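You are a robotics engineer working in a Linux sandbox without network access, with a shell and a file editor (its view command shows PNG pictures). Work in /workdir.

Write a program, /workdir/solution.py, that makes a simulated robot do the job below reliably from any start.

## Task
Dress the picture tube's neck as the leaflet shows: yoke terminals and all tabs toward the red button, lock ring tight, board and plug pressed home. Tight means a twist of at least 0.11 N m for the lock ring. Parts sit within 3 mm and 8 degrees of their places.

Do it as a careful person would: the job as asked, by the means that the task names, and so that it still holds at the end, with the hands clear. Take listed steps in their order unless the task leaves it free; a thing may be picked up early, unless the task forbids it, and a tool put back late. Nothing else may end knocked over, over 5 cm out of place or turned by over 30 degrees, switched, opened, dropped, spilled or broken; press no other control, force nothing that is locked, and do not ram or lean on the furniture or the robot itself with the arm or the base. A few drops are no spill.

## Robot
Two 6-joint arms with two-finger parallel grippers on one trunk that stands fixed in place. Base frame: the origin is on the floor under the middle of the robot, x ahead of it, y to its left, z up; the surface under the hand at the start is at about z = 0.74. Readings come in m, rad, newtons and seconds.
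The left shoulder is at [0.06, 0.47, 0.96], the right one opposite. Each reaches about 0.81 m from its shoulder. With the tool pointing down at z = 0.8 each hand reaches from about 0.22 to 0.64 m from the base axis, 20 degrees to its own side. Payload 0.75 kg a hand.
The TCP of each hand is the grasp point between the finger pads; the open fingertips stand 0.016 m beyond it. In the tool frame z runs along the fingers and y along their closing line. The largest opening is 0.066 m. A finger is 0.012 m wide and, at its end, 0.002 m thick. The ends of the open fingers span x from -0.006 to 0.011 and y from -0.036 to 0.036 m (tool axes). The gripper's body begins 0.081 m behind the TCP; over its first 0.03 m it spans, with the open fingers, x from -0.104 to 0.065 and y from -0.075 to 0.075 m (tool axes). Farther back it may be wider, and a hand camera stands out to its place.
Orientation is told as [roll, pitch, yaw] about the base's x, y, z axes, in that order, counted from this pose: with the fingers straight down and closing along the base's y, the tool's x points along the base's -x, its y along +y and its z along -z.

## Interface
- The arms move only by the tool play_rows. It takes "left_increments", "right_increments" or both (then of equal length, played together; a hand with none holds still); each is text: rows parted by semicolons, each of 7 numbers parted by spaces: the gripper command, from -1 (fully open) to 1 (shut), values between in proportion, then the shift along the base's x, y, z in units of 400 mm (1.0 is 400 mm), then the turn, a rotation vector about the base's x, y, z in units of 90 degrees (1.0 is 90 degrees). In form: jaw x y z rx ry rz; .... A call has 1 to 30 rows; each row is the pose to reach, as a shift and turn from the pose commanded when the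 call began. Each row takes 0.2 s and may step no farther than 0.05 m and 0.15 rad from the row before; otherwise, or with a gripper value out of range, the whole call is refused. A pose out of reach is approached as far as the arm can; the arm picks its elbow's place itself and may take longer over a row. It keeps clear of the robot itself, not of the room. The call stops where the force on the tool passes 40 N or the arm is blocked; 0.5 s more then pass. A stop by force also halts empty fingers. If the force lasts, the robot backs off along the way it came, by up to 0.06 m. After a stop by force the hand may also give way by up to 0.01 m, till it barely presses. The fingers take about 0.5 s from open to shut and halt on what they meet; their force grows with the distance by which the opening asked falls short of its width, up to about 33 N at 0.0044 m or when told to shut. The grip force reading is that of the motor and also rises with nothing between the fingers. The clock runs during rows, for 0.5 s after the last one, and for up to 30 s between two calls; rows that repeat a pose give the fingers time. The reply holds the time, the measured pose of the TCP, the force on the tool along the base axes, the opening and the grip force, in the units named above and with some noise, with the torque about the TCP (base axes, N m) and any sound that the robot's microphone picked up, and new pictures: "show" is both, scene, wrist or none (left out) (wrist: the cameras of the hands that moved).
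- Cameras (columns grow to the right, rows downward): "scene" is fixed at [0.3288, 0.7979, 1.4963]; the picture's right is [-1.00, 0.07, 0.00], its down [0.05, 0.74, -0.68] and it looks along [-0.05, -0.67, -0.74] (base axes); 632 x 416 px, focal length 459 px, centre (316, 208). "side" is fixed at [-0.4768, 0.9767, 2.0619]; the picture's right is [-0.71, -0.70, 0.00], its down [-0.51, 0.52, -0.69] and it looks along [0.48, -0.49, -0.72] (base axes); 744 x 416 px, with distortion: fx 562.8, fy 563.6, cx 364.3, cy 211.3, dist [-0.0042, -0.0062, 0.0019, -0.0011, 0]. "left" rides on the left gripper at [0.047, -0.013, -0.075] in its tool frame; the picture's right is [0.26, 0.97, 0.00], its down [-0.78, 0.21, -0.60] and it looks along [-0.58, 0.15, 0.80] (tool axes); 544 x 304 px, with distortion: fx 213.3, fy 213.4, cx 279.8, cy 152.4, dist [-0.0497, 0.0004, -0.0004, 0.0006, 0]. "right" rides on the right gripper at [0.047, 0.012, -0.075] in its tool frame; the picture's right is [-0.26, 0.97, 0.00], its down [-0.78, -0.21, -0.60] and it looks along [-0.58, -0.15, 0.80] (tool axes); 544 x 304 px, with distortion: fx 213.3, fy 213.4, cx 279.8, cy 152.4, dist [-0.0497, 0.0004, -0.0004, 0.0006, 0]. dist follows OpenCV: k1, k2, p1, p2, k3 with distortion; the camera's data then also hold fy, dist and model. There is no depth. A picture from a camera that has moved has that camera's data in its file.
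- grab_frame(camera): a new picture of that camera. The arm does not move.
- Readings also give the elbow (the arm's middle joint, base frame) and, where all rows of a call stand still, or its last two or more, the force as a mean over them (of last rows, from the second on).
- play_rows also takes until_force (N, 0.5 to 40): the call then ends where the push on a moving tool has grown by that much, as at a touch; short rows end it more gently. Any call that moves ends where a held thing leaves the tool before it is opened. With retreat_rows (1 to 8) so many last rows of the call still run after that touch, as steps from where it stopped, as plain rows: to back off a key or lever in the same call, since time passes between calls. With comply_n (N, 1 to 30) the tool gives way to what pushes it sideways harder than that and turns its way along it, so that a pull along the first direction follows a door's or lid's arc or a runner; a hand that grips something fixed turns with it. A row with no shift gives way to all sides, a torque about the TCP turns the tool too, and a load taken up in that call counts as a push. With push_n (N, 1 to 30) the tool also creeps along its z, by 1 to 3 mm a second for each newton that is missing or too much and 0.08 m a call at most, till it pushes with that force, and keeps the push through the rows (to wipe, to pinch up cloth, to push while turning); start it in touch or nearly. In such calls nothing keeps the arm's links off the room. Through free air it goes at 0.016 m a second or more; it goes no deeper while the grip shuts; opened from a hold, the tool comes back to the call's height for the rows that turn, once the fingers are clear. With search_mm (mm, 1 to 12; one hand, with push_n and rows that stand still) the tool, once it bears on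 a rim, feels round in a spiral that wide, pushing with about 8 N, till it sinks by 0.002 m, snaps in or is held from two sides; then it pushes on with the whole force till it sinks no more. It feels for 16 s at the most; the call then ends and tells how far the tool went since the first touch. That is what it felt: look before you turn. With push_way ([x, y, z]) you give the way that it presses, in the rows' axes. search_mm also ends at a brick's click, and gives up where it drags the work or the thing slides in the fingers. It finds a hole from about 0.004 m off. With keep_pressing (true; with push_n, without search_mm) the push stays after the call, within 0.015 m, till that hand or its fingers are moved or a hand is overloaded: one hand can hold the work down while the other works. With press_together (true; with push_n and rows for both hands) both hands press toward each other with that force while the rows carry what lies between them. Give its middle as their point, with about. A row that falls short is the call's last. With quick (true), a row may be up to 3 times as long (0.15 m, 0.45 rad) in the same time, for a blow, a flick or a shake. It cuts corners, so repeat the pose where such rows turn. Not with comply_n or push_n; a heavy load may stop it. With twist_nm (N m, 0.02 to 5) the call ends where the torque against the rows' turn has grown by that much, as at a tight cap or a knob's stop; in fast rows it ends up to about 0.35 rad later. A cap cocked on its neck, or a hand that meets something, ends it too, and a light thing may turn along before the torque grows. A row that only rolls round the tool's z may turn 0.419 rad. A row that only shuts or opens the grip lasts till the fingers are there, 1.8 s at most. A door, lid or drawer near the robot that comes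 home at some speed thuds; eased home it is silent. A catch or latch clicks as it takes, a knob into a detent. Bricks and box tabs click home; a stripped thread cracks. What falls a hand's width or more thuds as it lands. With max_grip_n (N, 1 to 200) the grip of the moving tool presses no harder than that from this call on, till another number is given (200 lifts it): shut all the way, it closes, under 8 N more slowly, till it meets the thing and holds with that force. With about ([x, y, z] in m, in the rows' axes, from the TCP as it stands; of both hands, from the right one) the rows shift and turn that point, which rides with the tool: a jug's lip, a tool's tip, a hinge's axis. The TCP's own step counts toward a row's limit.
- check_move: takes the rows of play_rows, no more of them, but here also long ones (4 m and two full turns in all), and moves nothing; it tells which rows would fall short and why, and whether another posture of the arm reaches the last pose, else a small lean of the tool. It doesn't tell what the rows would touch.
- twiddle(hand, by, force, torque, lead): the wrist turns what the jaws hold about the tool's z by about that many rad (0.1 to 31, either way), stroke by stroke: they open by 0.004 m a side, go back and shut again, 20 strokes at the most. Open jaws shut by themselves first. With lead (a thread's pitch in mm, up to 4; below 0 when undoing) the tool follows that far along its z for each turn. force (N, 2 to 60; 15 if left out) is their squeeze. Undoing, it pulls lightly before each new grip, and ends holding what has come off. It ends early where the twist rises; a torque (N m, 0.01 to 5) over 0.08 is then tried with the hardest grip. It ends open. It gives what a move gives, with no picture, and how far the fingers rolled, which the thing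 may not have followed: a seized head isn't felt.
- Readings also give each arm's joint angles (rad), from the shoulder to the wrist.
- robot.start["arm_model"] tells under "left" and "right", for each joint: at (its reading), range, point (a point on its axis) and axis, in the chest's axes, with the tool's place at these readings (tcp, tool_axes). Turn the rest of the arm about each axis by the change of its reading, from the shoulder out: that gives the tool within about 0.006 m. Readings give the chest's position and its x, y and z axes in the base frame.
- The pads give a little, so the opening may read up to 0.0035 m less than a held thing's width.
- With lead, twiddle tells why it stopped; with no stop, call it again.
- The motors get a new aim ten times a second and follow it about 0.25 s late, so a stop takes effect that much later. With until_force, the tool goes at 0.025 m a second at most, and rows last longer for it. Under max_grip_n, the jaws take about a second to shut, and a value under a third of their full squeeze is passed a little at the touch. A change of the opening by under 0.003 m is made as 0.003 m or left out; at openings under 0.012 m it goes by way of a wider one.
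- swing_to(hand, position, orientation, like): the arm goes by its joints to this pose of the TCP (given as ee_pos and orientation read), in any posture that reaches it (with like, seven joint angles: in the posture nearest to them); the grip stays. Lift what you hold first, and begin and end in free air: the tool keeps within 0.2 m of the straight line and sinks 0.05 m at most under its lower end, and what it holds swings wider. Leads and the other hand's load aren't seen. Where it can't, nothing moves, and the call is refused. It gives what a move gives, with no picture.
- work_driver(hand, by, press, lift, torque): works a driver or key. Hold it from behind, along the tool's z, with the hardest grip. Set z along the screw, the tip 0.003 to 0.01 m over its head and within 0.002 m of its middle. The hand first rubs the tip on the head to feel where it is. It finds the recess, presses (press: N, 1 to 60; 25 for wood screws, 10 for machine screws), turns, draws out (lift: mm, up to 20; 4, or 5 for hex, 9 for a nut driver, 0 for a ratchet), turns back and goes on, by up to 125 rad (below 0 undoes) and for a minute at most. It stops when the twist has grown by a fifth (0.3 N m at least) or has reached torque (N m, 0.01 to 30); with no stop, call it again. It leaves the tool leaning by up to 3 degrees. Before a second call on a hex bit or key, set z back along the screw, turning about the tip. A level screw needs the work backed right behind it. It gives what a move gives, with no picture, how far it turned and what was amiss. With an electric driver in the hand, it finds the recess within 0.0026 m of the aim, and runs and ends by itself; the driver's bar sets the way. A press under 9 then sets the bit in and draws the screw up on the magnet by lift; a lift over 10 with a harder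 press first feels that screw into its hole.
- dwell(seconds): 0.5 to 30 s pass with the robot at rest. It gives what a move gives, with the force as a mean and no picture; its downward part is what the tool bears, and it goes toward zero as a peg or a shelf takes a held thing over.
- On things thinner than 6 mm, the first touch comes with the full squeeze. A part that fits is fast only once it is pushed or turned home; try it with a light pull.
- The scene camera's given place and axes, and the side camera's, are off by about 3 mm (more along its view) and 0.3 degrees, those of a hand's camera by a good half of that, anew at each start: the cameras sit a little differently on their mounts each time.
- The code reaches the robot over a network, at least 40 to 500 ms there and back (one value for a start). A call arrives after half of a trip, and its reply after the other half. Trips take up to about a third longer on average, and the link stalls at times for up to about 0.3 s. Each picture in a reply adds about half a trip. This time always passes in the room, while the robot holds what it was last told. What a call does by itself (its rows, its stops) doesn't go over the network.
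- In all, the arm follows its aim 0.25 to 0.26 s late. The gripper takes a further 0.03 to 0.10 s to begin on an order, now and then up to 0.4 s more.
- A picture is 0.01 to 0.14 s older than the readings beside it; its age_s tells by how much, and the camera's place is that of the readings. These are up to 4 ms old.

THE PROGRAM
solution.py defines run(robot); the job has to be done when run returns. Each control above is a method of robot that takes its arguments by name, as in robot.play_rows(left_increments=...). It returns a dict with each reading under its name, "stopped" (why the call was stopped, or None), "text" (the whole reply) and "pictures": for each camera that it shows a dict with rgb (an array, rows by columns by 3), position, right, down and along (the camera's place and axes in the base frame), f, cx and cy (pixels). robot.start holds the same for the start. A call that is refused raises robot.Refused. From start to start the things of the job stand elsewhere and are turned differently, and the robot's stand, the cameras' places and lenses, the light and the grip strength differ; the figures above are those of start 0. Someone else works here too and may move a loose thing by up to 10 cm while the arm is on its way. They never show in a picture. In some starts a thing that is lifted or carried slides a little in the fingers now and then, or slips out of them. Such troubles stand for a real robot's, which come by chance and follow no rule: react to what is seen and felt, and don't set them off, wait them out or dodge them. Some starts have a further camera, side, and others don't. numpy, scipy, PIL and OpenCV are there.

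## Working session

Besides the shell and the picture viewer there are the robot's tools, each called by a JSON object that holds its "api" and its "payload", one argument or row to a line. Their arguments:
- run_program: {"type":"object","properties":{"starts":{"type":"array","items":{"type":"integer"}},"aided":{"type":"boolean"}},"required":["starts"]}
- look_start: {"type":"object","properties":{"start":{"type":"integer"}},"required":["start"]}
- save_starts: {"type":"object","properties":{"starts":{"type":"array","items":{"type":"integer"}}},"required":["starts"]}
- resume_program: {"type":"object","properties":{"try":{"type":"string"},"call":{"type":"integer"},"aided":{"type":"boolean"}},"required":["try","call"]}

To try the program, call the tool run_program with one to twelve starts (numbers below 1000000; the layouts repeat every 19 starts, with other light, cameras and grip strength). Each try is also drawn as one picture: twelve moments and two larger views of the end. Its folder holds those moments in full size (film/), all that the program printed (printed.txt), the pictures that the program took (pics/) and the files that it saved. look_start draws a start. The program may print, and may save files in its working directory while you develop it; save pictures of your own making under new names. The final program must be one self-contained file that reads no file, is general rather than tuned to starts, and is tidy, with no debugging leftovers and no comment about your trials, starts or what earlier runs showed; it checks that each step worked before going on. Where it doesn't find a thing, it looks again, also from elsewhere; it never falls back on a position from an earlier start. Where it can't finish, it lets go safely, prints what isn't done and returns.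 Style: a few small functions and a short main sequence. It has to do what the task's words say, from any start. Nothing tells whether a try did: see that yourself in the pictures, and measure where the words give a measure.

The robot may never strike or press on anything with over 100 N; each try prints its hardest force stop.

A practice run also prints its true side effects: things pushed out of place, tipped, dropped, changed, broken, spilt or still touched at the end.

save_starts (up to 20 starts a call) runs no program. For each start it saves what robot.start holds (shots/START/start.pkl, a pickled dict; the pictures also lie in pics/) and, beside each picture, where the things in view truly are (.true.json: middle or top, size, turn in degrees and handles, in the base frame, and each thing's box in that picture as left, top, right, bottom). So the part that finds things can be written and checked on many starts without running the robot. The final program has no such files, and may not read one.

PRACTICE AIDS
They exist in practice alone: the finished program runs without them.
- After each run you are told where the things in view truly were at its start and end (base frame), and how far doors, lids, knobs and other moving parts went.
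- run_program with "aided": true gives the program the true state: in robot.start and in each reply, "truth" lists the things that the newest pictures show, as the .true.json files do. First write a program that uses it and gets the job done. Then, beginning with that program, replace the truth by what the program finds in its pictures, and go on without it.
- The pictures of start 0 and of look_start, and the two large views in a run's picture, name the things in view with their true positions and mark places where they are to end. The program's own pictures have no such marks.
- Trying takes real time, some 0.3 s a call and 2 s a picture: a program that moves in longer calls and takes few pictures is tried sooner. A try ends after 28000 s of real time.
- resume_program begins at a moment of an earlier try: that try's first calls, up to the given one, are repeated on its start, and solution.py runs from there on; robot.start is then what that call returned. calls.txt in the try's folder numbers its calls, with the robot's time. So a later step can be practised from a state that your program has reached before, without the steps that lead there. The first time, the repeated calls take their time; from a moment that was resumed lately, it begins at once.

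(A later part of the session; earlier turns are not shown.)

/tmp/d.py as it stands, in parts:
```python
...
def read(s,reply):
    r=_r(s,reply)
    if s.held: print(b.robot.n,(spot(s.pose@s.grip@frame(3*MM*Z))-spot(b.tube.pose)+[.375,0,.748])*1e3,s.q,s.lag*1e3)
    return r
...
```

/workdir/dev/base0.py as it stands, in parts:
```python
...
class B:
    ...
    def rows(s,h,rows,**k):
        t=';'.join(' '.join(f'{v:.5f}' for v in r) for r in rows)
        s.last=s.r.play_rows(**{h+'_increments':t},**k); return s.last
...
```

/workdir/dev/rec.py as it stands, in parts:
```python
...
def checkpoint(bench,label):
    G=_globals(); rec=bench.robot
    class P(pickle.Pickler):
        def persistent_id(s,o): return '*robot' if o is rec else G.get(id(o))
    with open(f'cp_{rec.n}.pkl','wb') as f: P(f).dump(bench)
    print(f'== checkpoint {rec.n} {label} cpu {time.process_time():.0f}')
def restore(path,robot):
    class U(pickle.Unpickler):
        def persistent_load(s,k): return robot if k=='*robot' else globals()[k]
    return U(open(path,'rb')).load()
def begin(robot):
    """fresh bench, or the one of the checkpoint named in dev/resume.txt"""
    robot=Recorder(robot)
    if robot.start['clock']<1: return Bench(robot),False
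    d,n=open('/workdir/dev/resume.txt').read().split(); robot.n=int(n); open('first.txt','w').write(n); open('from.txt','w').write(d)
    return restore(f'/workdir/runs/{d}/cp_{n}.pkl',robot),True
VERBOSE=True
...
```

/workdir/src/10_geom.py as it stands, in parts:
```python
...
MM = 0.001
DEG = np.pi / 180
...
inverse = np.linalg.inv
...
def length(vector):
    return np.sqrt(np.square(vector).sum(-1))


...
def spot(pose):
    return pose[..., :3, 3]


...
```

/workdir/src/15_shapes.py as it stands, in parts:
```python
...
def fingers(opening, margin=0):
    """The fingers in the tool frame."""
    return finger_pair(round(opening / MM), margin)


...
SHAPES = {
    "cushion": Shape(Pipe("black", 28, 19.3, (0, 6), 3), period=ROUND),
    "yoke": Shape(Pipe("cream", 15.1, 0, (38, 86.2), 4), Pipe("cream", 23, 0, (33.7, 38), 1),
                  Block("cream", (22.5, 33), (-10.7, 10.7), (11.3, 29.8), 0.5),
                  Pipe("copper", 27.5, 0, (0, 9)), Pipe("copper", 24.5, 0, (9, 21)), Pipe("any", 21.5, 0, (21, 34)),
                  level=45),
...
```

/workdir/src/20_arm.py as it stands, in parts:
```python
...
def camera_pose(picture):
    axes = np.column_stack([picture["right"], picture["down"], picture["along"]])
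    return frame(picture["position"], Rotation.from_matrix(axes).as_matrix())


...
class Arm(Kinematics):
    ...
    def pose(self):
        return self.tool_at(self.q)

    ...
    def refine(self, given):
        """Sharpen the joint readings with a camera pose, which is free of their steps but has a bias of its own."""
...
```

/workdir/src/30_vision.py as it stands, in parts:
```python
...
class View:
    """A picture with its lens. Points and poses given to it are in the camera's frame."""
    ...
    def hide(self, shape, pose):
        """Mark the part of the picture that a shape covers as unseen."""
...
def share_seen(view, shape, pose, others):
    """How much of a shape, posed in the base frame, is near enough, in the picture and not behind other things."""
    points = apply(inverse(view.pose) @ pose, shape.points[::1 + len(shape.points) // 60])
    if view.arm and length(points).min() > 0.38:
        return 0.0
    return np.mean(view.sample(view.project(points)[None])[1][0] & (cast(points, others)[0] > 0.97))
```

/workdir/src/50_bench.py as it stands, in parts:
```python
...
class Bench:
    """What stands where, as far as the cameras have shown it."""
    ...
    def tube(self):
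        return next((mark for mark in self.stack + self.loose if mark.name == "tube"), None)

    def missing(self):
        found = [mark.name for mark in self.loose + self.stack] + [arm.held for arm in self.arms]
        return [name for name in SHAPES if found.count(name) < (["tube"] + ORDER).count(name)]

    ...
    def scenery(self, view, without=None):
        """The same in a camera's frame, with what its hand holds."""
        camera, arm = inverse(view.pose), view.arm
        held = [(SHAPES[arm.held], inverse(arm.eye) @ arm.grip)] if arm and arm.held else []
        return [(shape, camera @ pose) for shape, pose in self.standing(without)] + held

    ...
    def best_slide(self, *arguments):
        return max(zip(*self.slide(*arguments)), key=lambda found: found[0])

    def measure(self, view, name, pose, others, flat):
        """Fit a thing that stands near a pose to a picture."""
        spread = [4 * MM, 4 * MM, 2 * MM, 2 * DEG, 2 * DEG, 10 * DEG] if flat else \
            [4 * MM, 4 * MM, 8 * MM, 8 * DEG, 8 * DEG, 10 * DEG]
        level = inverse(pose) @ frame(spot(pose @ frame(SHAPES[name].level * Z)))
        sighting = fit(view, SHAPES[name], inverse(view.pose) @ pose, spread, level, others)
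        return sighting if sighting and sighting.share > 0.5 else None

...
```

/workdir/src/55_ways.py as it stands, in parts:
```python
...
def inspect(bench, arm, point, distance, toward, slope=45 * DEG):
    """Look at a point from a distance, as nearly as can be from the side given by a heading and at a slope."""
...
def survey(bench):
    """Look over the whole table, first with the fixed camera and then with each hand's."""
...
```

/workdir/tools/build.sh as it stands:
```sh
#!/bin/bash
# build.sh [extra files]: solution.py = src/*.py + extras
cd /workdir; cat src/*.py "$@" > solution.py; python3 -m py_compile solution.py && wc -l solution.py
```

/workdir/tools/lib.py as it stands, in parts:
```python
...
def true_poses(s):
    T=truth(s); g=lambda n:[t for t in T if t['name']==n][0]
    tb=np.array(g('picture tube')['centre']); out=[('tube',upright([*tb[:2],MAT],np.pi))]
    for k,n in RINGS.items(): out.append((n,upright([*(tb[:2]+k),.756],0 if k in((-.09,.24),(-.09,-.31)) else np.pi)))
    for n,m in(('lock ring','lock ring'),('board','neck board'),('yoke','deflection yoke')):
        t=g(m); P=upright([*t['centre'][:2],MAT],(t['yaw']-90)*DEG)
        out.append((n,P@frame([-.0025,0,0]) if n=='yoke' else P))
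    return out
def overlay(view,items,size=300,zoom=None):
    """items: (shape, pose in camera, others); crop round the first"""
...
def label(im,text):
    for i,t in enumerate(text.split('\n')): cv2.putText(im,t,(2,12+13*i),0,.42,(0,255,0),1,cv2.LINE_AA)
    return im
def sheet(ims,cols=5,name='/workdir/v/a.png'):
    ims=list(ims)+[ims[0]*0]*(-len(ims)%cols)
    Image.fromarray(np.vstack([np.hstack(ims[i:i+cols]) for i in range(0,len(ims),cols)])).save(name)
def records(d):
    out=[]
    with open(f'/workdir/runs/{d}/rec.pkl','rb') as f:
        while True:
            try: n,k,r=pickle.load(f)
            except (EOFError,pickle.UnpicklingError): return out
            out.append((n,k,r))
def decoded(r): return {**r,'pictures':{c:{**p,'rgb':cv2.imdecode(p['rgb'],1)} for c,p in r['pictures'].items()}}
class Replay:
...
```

```bash
cd /workdir && cat > dev/x5.py <<'E'

def run(robot):
    global VERBOSE; VERBOSE=False
    bench,resumed=begin(robot)
    survey(bench); checkpoint(bench,'surveyed'); print(bench.missing())
    for name,sides in (('plug',(0,2.1,-2.1)),('board',(0,))):
        for side in sides:
            marks=[m for m in bench.loose if m.name==name]
            if marks: point=marks[0].middle
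            arm=min(bench.arms,key=lambda a:length(a.shoulder-point))
            v=inspect(bench,arm,point,.13,np.pi/2*arm.side*-1+side,60*DEG)
            print(name,bench.robot.n,v and (spot(v.pose)-point)*1e3)
E
tools/build.sh dev/rec.py dev/x5.py
```

```text
1553 solution.py
```

{"api": "run_program", "payload": {
  "starts": [19,21,23,26,28,29,33,37]
}}

```text
start 19: the program ran to its end; ended at 87 s after 49 calls; force stops 0; side effects: none; picture: runs/041_start19/film.png
truly, at the start (base frame, m): rubber cushion middle [0.335, 0.31, 0.759], turned -90.0 degrees; deflection yoke middle [0.467, 0.372, 0.791], turned -158.0 degrees; magnet ring middle [0.415, -0.16, 0.758], turned -90.0 degrees; magnet ring middle [0.34, 0.39, 0.758], turned 90.0 degrees; spacer ring middle [0.42, 0.465, 0.757], turned -90.0 degrees; magnet ring middle [0.33, -0.085, 0.758], turned -90.0 degrees; magnet ring middle [0.33, 0.465, 0.758], turned -90.0 degrees; spacer ring middle [0.335, -0.01, 0.757], turned -90.0 degrees; magnet ring middle [0.34, -0.16, 0.758], turned 90.0 degrees; magnet ring middle [0.415, -0.085, 0.758], turned -90.0 degrees; lock ring middle [0.436, 0.011, 0.754], turned -136.0 degrees; neck board middle [0.505, -0.03, 0.76], turned -90.0 degrees; spark gap plug middle [0.378, -0.146, 0.754], turned 138.0 degrees; picture tube middle [0.425, 0.15, 0.841], turned -90.0 degrees; tube job board middle [0.49, 0.15, 0.752], turned -90.0 degrees; tube leaflet middle [0.651, 0.15, 0.881], turned -90.0 degrees
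truly, at the end (base frame, m): rubber cushion middle [0.335, 0.31, 0.759], turned -90.0 degrees; deflection yoke middle [0.467, 0.372, 0.791], turned -158.0 degrees; magnet ring middle [0.415, -0.16, 0.758], turned -90.0 degrees; magnet ring middle [0.34, 0.39, 0.758], turned 90.0 degrees; spacer ring middle [0.42, 0.465, 0.757], turned -90.0 degrees; magnet ring middle [0.33, -0.085, 0.758], turned -90.0 degrees; magnet ring middle [0.33, 0.465, 0.758], turned -90.0 degrees; spacer ring middle [0.335, -0.01, 0.757], turned -90.0 degrees; magnet ring middle [0.34, -0.16, 0.758], turned 90.0 degrees; magnet ring middle [0.415, -0.085, 0.758], turned -90.0 degrees; lock ring middle [0.436, 0.011, 0.754], turned -136.0 degrees; neck board middle [0.505, -0.03, 0.76], turned -90.0 degrees; spark gap plug middle [0.378, -0.146, 0.754], turned 138.0 degrees; picture tube middle [0.425, 0.15, 0.841], turned -90.0 degrees; tube job board middle [0.49, 0.15, 0.752], turned -90.0 degrees; tube leaflet middle [0.651, 0.15, 0.881], turned -90.0 degrees
== checkpoint 39 surveyed cpu 20
['board']
   reset plug 0.59 17.958512959079403 179.9999999999427
plug 41 [  0.36 -58.16 114.55]
plug 44 [ 52.16  28.51 117.73]
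plug 47 [-50.04  30.46 118.22]
board 49 [  0.06 -59.59 120.36]

start 21: the program ran to its end; ended at 72 s after 48 calls; force stops 0; side effects: none; picture: runs/041_start21/film.png
truly, at the start (base frame, m): rubber cushion middle [0.285, 0.26, 0.759], turned -90.0 degrees; deflection yoke middle [0.466, 0.405, 0.791], turned -177.0 degrees; magnet ring middle [0.365, -0.21, 0.758], turned -90.0 degrees; magnet ring middle [0.29, 0.34, 0.758], turned 90.0 degrees; spacer ring middle [0.37, 0.415, 0.757], turned -90.0 degrees; magnet ring middle [0.28, -0.135, 0.758], turned -90.0 degrees; magnet ring middle [0.28, 0.415, 0.758], turned -90.0 degrees; spacer ring middle [0.285, -0.06, 0.757], turned -90.0 degrees; magnet ring middle [0.29, -0.21, 0.758], turned 90.0 degrees; magnet ring middle [0.365, -0.135, 0.758], turned -90.0 degrees; lock ring middle [0.419, -0.043, 0.754], turned -99.0 degrees; neck board middle [0.431, -0.109, 0.76], turned -86.0 degrees; spark gap plug middle [0.293, -0.273, 0.746], turned 99.0 degrees; picture tube middle [0.375, 0.1, 0.841], turned -90.0 degrees; tube job board middle [0.44, 0.1, 0.752], turned -90.0 degrees; tube leaflet middle [0.601, 0.1, 0.881], turned -90.0 degrees
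truly, at the end (base frame, m): rubber cushion middle [0.285, 0.26, 0.759], turned -90.0 degrees; deflection yoke middle [0.466, 0.405, 0.791], turned -177.0 degrees; magnet ring middle [0.365, -0.21, 0.758], turned -90.0 degrees; magnet ring middle [0.29, 0.34, 0.758], turned 90.0 degrees; spacer ring middle [0.37, 0.415, 0.757], turned -90.0 degrees; magnet ring middle [0.28, -0.135, 0.758], turned -90.0 degrees; magnet ring middle [0.28, 0.415, 0.758], turned -90.0 degrees; spacer ring middle [0.285, -0.06, 0.757], turned -90.0 degrees; magnet ring middle [0.29, -0.21, 0.758], turned 90.0 degrees; magnet ring middle [0.365, -0.135, 0.758], turned -90.0 degrees; lock ring middle [0.419, -0.043, 0.754], turned -99.0 degrees; neck board middle [0.431, -0.109, 0.76], turned -86.0 degrees; spark gap plug middle [0.293, -0.273, 0.746], turned 99.0 degrees; tube job board middle [0.44, 0.1, 0.752], turned -90.0 degrees; picture tube middle [0.375, 0.1, 0.841], turned -90.0 degrees; tube leaflet middle [0.601, 0.1, 0.881], turned -90.0 degrees
== checkpoint 39 surveyed cpu 20
[]
   reset plug 0.66 15.316230163582732 179.99999999994276
plug 41 [  0.64 -58.6  116.63]
plug 43 [ 57.73  14.3  116.28]
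plug 45 [-29.33  16.81 126.38]
board 48 [  1.66 -58.9  118.02]

start 23: the program ran to its end; ended at 77 s after 51 calls; force stops 0; side effects: none; picture: runs/041_start23/film.png
truly, at the start (base frame, m): rubber cushion middle [0.285, 0.36, 0.759], turned -90.0 degrees; deflection yoke middle [0.426, 0.416, 0.791], turned 31.0 degrees; magnet ring middle [0.365, -0.11, 0.758], turned -90.0 degrees; magnet ring middle [0.29, 0.44, 0.758], turned 90.0 degrees; spacer ring middle [0.37, 0.515, 0.757], turned -90.0 degrees; magnet ring middle [0.28, -0.035, 0.758], turned -90.0 degrees; magnet ring middle [0.28, 0.515, 0.758], turned -90.0 degrees; spacer ring middle [0.285, 0.04, 0.757], turned -90.0 degrees; magnet ring middle [0.29, -0.11, 0.758], turned 90.0 degrees; magnet ring middle [0.365, -0.035, 0.758], turned -90.0 degrees; lock ring middle [0.37, 0.04, 0.754], turned -90.0 degrees; neck board middle [0.437, 0.005, 0.76], turned 132.0 degrees; spark gap plug middle [0.38, -0.143, 0.754], turned -82.0 degrees; picture tube middle [0.375, 0.2, 0.841], turned -90.0 degrees; tube job board middle [0.44, 0.2, 0.752], turned -90.0 degrees; tube leaflet middle [0.601, 0.2, 0.881], turned -90.0 degrees
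truly, at the end (base frame, m): rubber cushion middle [0.285, 0.36, 0.759], turned -90.0 degrees; deflection yoke middle [0.426, 0.416, 0.791], turned 31.0 degrees; magnet ring middle [0.365, -0.11, 0.758], turned -90.0 degrees; magnet ring middle [0.29, 0.44, 0.758], turned 90.0 degrees; spacer ring middle [0.37, 0.515, 0.757], turned -90.0 degrees; magnet ring middle [0.28, -0.035, 0.758], turned -90.0 degrees; magnet ring middle [0.28, 0.515, 0.758], turned -90.0 degrees; spacer ring middle [0.285, 0.04, 0.757], turned -90.0 degrees; magnet ring middle [0.29, -0.11, 0.758], turned 90.0 degrees; magnet ring middle [0.365, -0.035, 0.758], turned -90.0 degrees; lock ring middle [0.37, 0.04, 0.754], turned -90.0 degrees; neck board middle [0.437, 0.005, 0.76], turned 132.0 degrees; spark gap plug middle [0.38, -0.143, 0.754], turned -82.0 degrees; tube job board middle [0.44, 0.2, 0.752], turned -90.0 degrees; picture tube middle [0.375, 0.2, 0.841], turned -90.0 degrees; tube leaflet middle [0.601, 0.2, 0.881], turned -90.0 degrees
== checkpoint 39 surveyed cpu 17
[]
plug 41 [ -0.5  -57.68 115.2 ]
plug 43 [ 57.08  15.31 116.96]
plug 46 [-52.22  29.46 112.27]
board 51 [  0.86  61.3  113.4 ]

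start 26: the program ran to its end; ended at 75 s after 50 calls; force stops 0; side effects: none; picture: runs/041_start26/film.png
truly, at the start (base frame, m): rubber cushion middle [0.285, 0.31, 0.759], turned -90.0 degrees; deflection yoke middle [0.446, 0.496, 0.791], turned 65.0 degrees; magnet ring middle [0.365, -0.16, 0.758], turned -90.0 degrees; magnet ring middle [0.29, 0.39, 0.758], turned 90.0 degrees; spacer ring middle [0.37, 0.465, 0.757], turned -90.0 degrees; magnet ring middle [0.28, -0.085, 0.758], turned -90.0 degrees; magnet ring middle [0.28, 0.465, 0.758], turned -90.0 degrees; spacer ring middle [0.285, -0.01, 0.757], turned -90.0 degrees; magnet ring middle [0.29, -0.16, 0.758], turned 90.0 degrees; magnet ring middle [0.365, -0.085, 0.758], turned -90.0 degrees; lock ring middle [0.347, -0.008, 0.754], turned -111.0 degrees; neck board middle [0.427, 0.007, 0.76], turned -47.0 degrees; spark gap plug middle [0.51, -0.155, 0.754], turned 178.0 degrees; picture tube middle [0.375, 0.15, 0.841], turned -90.0 degrees; tube job board middle [0.44, 0.15, 0.752], turned -90.0 degrees; tube leaflet middle [0.601, 0.15, 0.881], turned -90.0 degrees
truly, at the end (base frame, m): rubber cushion middle [0.285, 0.31, 0.759], turned -90.0 degrees; deflection yoke middle [0.446, 0.496, 0.791], turned 65.0 degrees; magnet ring middle [0.365, -0.16, 0.758], turned -90.0 degrees; magnet ring middle [0.29, 0.39, 0.758], turned 90.0 degrees; spacer ring middle [0.37, 0.465, 0.757], turned -90.0 degrees; magnet ring middle [0.28, -0.085, 0.758], turned -90.0 degrees; magnet ring middle [0.28, 0.465, 0.758], turned -90.0 degrees; spacer ring middle [0.285, -0.01, 0.757], turned -90.0 degrees; magnet ring middle [0.29, -0.16, 0.758], turned 90.0 degrees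; magnet ring middle [0.365, -0.085, 0.758], turned -90.0 degrees; lock ring middle [0.347, -0.008, 0.754], turned -111.0 degrees; neck board middle [0.427, 0.007, 0.76], turned -47.0 degrees; spark gap plug middle [0.51, -0.155, 0.754], turned 178.0 degrees; tube job board middle [0.44, 0.15, 0.752], turned -90.0 degrees; picture tube middle [0.375, 0.15, 0.841], turned -90.0 degrees; tube leaflet middle [0.601, 0.15, 0.881], turned -90.0 degrees
== checkpoint 38 surveyed cpu 19
[]
   reset plug 0.71 14.153419060701335 99.99999999993022
plug 41 [  1.43 -56.29 118.33]
   reset blue ring 0.7 8.432114675159566 8.003847291807821e-16
   reset yellow ring 0.69 6.261914129836474 4.6525527627746705e-15
   reset yellow ring 0.7 7.51969120139923 1.8155155973286925e-15
plug 44 [ 58.57  14.67 117.35]
plug 47 [-51.11  30.18 111.23]
board 50 [ -2.64  57.32 116.16]

start 28: the program ran to its end; ended at 90 s after 48 calls; force stops 0; side effects: none; picture: runs/041_start28/film.png
truly, at the start (base frame, m): rubber cushion middle [0.285, 0.16, 0.759], turned -90.0 degrees; deflection yoke middle [0.369, 0.166, 0.791], turned 81.0 degrees; magnet ring middle [0.365, -0.31, 0.758], turned -90.0 degrees; magnet ring middle [0.29, 0.24, 0.758], turned 90.0 degrees; spacer ring middle [0.37, 0.315, 0.757], turned -90.0 degrees; magnet ring middle [0.28, -0.235, 0.758], turned -90.0 degrees; magnet ring middle [0.28, 0.315, 0.758], turned -90.0 degrees; spacer ring middle [0.285, -0.16, 0.757], turned -90.0 degrees; magnet ring middle [0.29, -0.31, 0.758], turned 90.0 degrees; magnet ring middle [0.365, -0.235, 0.758], turned -90.0 degrees; lock ring middle [0.257, -0.051, 0.754], turned -167.0 degrees; neck board middle [0.454, -0.212, 0.76], turned 73.0 degrees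; spark gap plug middle [0.331, -0.366, 0.751], turned 0.0 degrees; picture tube middle [0.375, 0.0, 0.841], turned -90.0 degrees; tube job board middle [0.44, 0.0, 0.752], turned -90.0 degrees; tube leaflet middle [0.601, 0.0, 0.881], turned -90.0 degrees
truly, at the end (base frame, m): rubber cushion middle [0.285, 0.16, 0.759], turned -90.0 degrees; deflection yoke middle [0.369, 0.166, 0.791], turned 81.0 degrees; magnet ring middle [0.365, -0.31, 0.758], turned -90.0 degrees; magnet ring middle [0.29, 0.24, 0.758], turned 90.0 degrees; spacer ring middle [0.37, 0.315, 0.757], turned -90.0 degrees; magnet ring middle [0.28, -0.235, 0.758], turned -90.0 degrees; magnet ring middle [0.28, 0.315, 0.758], turned -90.0 degrees; spacer ring middle [0.285, -0.16, 0.757], turned -90.0 degrees; magnet ring middle [0.29, -0.31, 0.758], turned 90.0 degrees; magnet ring middle [0.365, -0.235, 0.758], turned -90.0 degrees; lock ring middle [0.257, -0.051, 0.754], turned -167.0 degrees; neck board middle [0.454, -0.212, 0.76], turned 73.0 degrees; spark gap plug middle [0.331, -0.366, 0.751], turned 0.0 degrees; tube job board middle [0.44, 0.0, 0.752], turned -90.0 degrees; picture tube middle [0.375, 0.0, 0.841], turned -90.0 degrees; tube leaflet middle [0.601, 0.0, 0.881], turned -90.0 degrees
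== checkpoint 39 surveyed cpu 20
[]
   reset plug 0.74 16.636456518070773 179.9999999999427
plug 41 [  2.08 -59.27 115.04]
plug 44 [ 41.52  41.6  115.24]
plug 46 [-50.16  29.58 115.94]
board 48 [  0.64 -59.62 115.94]

start 29: the program ran to its end; ended at 103 s after 51 calls; force stops 0; side effects: none; picture: runs/041_start29/film.png
truly, at the start (base frame, m): rubber cushion middle [0.285, 0.16, 0.759], turned -90.0 degrees; deflection yoke middle [0.375, 0.221, 0.791], turned 67.0 degrees; magnet ring middle [0.365, -0.31, 0.758], turned -90.0 degrees; magnet ring middle [0.29, 0.24, 0.758], turned 90.0 degrees; spacer ring middle [0.37, 0.315, 0.757], turned -90.0 degrees; magnet ring middle [0.28, -0.235, 0.758], turned -90.0 degrees; magnet ring middle [0.28, 0.315, 0.758], turned -90.0 degrees; spacer ring middle [0.285, -0.16, 0.757], turned -90.0 degrees; magnet ring middle [0.29, -0.31, 0.758], turned 90.0 degrees; magnet ring middle [0.365, -0.235, 0.758], turned -90.0 degrees; lock ring middle [0.261, -0.033, 0.754], turned 171.0 degrees; neck board middle [0.455, -0.18, 0.76], turned -90.0 degrees; spark gap plug middle [0.247, -0.367, 0.752], turned 42.0 degrees; picture tube middle [0.375, 0.0, 0.841], turned -90.0 degrees; tube job board middle [0.44, 0.0, 0.752], turned -90.0 degrees; tube leaflet middle [0.601, 0.0, 0.881], turned -90.0 degrees
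truly, at the end (base frame, m): rubber cushion middle [0.285, 0.16, 0.759], turned -90.0 degrees; deflection yoke middle [0.375, 0.221, 0.791], turned 67.0 degrees; magnet ring middle [0.365, -0.31, 0.758], turned -90.0 degrees; magnet ring middle [0.29, 0.24, 0.758], turned 90.0 degrees; spacer ring middle [0.37, 0.315, 0.757], turned -90.0 degrees; magnet ring middle [0.28, -0.235, 0.758], turned -90.0 degrees; magnet ring middle [0.28, 0.315, 0.758], turned -90.0 degrees; spacer ring middle [0.285, -0.16, 0.757], turned -90.0 degrees; magnet ring middle [0.29, -0.31, 0.758], turned 90.0 degrees; magnet ring middle [0.365, -0.235, 0.758], turned -90.0 degrees; lock ring middle [0.261, -0.033, 0.754], turned 171.0 degrees; neck board middle [0.455, -0.18, 0.76], turned -90.0 degrees; spark gap plug middle [0.247, -0.367, 0.752], turned 42.0 degrees; tube job board middle [0.44, 0.0, 0.752], turned -90.0 degrees; picture tube middle [0.375, 0.0, 0.841], turned -90.0 degrees; tube leaflet middle [0.601, 0.0, 0.881], turned -90.0 degrees
== checkpoint 38 surveyed cpu 39
['yoke']
plug 40 [ 35.19 -35.01 120.26]
plug 44 [ 58.31  -1.46 116.51]
plug 48 [-34.09  -0.74 125.8 ]
board 51 [ -0.26 -58.46 116.19]

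start 33: the program ran to its end; ended at 74 s after 49 calls; force stops 0; side effects: none; picture: runs/041_start33/film.png
truly, at the start (base frame, m): rubber cushion middle [0.335, 0.31, 0.759], turned -90.0 degrees; deflection yoke middle [0.433, 0.378, 0.791], turned 81.0 degrees; magnet ring middle [0.415, -0.16, 0.758], turned -90.0 degrees; magnet ring middle [0.34, 0.39, 0.758], turned 90.0 degrees; spacer ring middle [0.42, 0.465, 0.757], turned -90.0 degrees; magnet ring middle [0.33, -0.085, 0.758], turned -90.0 degrees; magnet ring middle [0.33, 0.465, 0.758], turned -90.0 degrees; spacer ring middle [0.335, -0.01, 0.757], turned -90.0 degrees; magnet ring middle [0.34, -0.16, 0.758], turned 90.0 degrees; magnet ring middle [0.415, -0.085, 0.758], turned -90.0 degrees; lock ring middle [0.561, -0.096, 0.754], turned 6.0 degrees; neck board middle [0.464, 0.003, 0.76], turned -169.0 degrees; spark gap plug middle [0.378, -0.221, 0.75], turned -138.0 degrees; picture tube middle [0.425, 0.15, 0.841], turned -90.0 degrees; tube job board middle [0.49, 0.15, 0.752], turned -90.0 degrees; tube leaflet middle [0.651, 0.15, 0.881], turned -90.0 degrees
truly, at the end (base frame, m): rubber cushion middle [0.335, 0.31, 0.759], turned -90.0 degrees; deflection yoke middle [0.433, 0.378, 0.791], turned 81.0 degrees; magnet ring middle [0.415, -0.16, 0.758], turned -90.0 degrees; magnet ring middle [0.34, 0.39, 0.758], turned 90.0 degrees; spacer ring middle [0.42, 0.465, 0.757], turned -90.0 degrees; magnet ring middle [0.33, -0.085, 0.758], turned -90.0 degrees; magnet ring middle [0.33, 0.465, 0.758], turned -90.0 degrees; spacer ring middle [0.335, -0.01, 0.757], turned -90.0 degrees; magnet ring middle [0.34, -0.16, 0.758], turned 90.0 degrees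; magnet ring middle [0.415, -0.085, 0.758], turned -90.0 degrees; lock ring middle [0.561, -0.096, 0.754], turned 6.0 degrees; neck board middle [0.464, 0.003, 0.76], turned -169.0 degrees; spark gap plug middle [0.378, -0.221, 0.75], turned -138.0 degrees; picture tube middle [0.425, 0.15, 0.841], turned -90.0 degrees; tube job board middle [0.49, 0.15, 0.752], turned -90.0 degrees; tube leaflet middle [0.651, 0.15, 0.881], turned -90.0 degrees
== checkpoint 39 surveyed cpu 21
['lock ring']
plug 41 [  1.44 -59.04 116.21]
plug 43 [ 58.94  14.21 115.38]
plug 46 [-50.23  30.13 115.14]
board 49 [ -2.52 -81.37  99.95]

start 37: the program ran to its end; ended at 80 s after 47 calls; force stops 0; side effects: none; picture: runs/041_start37/film.png
truly, at the start (base frame, m): rubber cushion middle [0.285, 0.16, 0.759], turned -90.0 degrees; deflection yoke middle [0.402, 0.201, 0.791], turned 54.0 degrees; magnet ring middle [0.365, -0.31, 0.758], turned -90.0 degrees; magnet ring middle [0.29, 0.24, 0.758], turned 90.0 degrees; spacer ring middle [0.37, 0.315, 0.757], turned -90.0 degrees; magnet ring middle [0.28, -0.235, 0.758], turned -90.0 degrees; magnet ring middle [0.28, 0.315, 0.758], turned -90.0 degrees; spacer ring middle [0.285, -0.16, 0.757], turned -90.0 degrees; magnet ring middle [0.29, -0.31, 0.758], turned 90.0 degrees; magnet ring middle [0.365, -0.235, 0.758], turned -90.0 degrees; lock ring middle [0.393, -0.163, 0.754], turned 165.0 degrees; neck board middle [0.455, -0.18, 0.76], turned -90.0 degrees; spark gap plug middle [0.268, -0.285, 0.758], turned -156.0 degrees; picture tube middle [0.375, 0.0, 0.841], turned -90.0 degrees; tube job board middle [0.44, 0.0, 0.752], turned -90.0 degrees; tube leaflet middle [0.601, 0.0, 0.881], turned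 -90.0 degrees
truly, at the end (base frame, m): rubber cushion middle [0.285, 0.16, 0.759], turned -90.0 degrees; deflection yoke middle [0.402, 0.201, 0.791], turned 54.0 degrees; magnet ring middle [0.365, -0.31, 0.758], turned -90.0 degrees; magnet ring middle [0.29, 0.24, 0.758], turned 90.0 degrees; spacer ring middle [0.37, 0.315, 0.757], turned -90.0 degrees; magnet ring middle [0.28, -0.235, 0.758], turned -90.0 degrees; magnet ring middle [0.28, 0.315, 0.758], turned -90.0 degrees; spacer ring middle [0.285, -0.16, 0.757], turned -90.0 degrees; magnet ring middle [0.29, -0.31, 0.758], turned 90.0 degrees; magnet ring middle [0.365, -0.235, 0.758], turned -90.0 degrees; lock ring middle [0.393, -0.163, 0.754], turned 165.0 degrees; neck board middle [0.455, -0.18, 0.76], turned -90.0 degrees; spark gap plug middle [0.268, -0.285, 0.758], turned -156.0 degrees; tube job board middle [0.44, 0.0, 0.752], turned -90.0 degrees; picture tube middle [0.375, 0.0, 0.841], turned -90.0 degrees; tube leaflet middle [0.601, 0.0, 0.881], turned -90.0 degrees
== checkpoint 37 surveyed cpu 21
[]
plug 39 [ 17.61 -57.63 115.68]
plug 42 [ 57.45  14.36 115.86]
plug 45 [-32.     8.87 126.13]
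board 47 [ -0.41 -58.77 116.82]
```

```bash
cd /workdir
cat > tools/sv.py <<'E'
"""replay surveys offline; keep all views"""
exec(open('/workdir/tools/lib.py').read()); VERBOSE=False
def views_of(d,last=10**9):
    """bench after the recorded survey + fresh Views for all hand pictures, using its arm errors"""
    cp=sorted(glob.glob(f'/workdir/runs/{d}/cp_*.pkl'),key=lambda f:int(f.split('_')[-1][:-4]))[0]
    bench=restore(cp,None); arms={a.name:a for a in bench.arms}; views=[]
    for a in bench.arms: a.tints=[]
    for i,(n,k,r) in enumerate(records(d)[:last]):
        if isinstance(r,str): continue
        if n=='grab_frame' and k['camera'] in arms:
            arm=arms[k['camera']]; pic=decoded(r)['pictures'][arm.name]; arm.refine(camera_pose(pic)); v=View(pic,arm); v.hide(fingers(arm.width,2),inverse(arm.eye)); v.n=i; views.append(v)
        elif n!='grab_frame':
            for a in bench.arms: a.read(r)
    return bench,views
def true_in(bench,s,name):
    TP=true_poses(s); T=bench.tube.pose@inverse(TP[0][1]); return [T@P for n,P in TP if n==name]
if __name__=='__main__':
  ims=[]
  for s,name in ((19,'board'),(29,'yoke'),(33,'lock ring')):
    bench,views=views_of(f'041_start{s}',40); P=true_in(bench,s,name)[0]; rows=[]
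    for v in views:
        seen=share_seen(v,SHAPES[name],P,bench.scenery(v))
        if seen>.3:
            sc,p=bench.best_slide(v,name,P,10*MM); m=bench.measure(v,name,p,bench.scenery(v),False)
            rows.append(label(overlay(v,[(SHAPES[name],inverse(v.pose)@p,bench.scenery(v))],220),f'{s} {v.n} seen {seen:.2f} sc {sc:.2f}\n{m and round(m.share,2)} d {length(spot(v.pose)-spot(P)):.2f}'))
    ims+=rows[:7]
  sheet(ims,7)
E
python3 tools/sv.py
```

```text
(no output)
```

View /workdir/v/a.png

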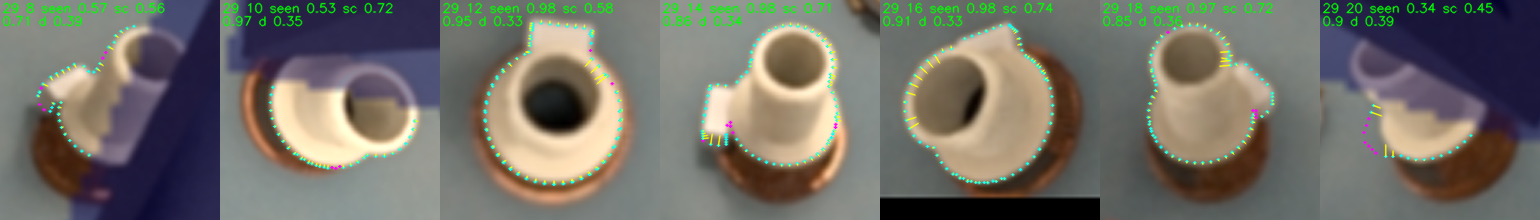

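```bash
cd /workdir && cat > tools/sv2.py <<'E'
exec(open('/workdir/tools/sv.py').read().split("if __name__")[0])
for s,name in ((19,'board'),(33,'lock ring')):
    bench,views=views_of(f'041_start{s}',40); P=true_in(bench,s,name)[0]
    print(s,[(v.n,round(length(spot(v.pose)-spot(P)),2),round(share_seen(v,SHAPES[name],P,[]),1),round(share_seen(v,SHAPES[name],P,bench.scenery(v)),1)) for v in views[8:]])
_add=Bench.add
def add(s,g,name,pose,*a):
    print('add',name,spot(pose)*1e3); return _add(s,g,name,pose,*a)
Bench.add=add
b=Bench(Replay('041_start29')); survey(b); print(b.missing())
E
python3 tools/sv2.py | sed 's/np.float64//g'
```

```text
19 [(24, (0.54), 0.0, 0.0), (26, (0.52), 0.0, 0.0), (28, (0.46), 0.0, 0.0), (30, (0.42), 0.0, 0.0), (32, (0.44), 0.0, 0.0), (34, (0.41), 0.0, 0.0), (36, (0.42), 0.0, 0.0), (38, (0.42), 0.0, 0.0)]
33 [(24, (0.53), 0.0, 0.0), (26, (0.5), 0.0, 0.0), (28, (0.46), 0.0, 0.0), (30, (0.42), 0.0, 0.0), (32, (0.42), 0.0, 0.0), (34, (0.42), 0.0, 0.0), (36, (0.45), 0.0, 0.0), (38, (0.46), 0.0, 0.0)]
add tube [375.46   0.   748.  ]
add red ring [271.61 260.95 756.  ]
add blue ring [275.1  332.48 756.  ]
add spacer [370.42 309.26 756.  ]
add lock ring [384.71 210.48 748.  ]
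add cushion [289.24 156.11 756.  ]
add spacer [401.07 227.99 756.  ]
add blue ring [ 297.64 -233.6   756.  ]
add yellow ring [ 292.03 -310.31  756.  ]
add plug [ 248.38 -362.22  754.  ]
add red ring [ 364.48 -313.37  756.  ]
add yellow ring [ 368.94 -238.32  756.  ]
add board [ 454.51 -182.68  748.  ]
['yoke']
```

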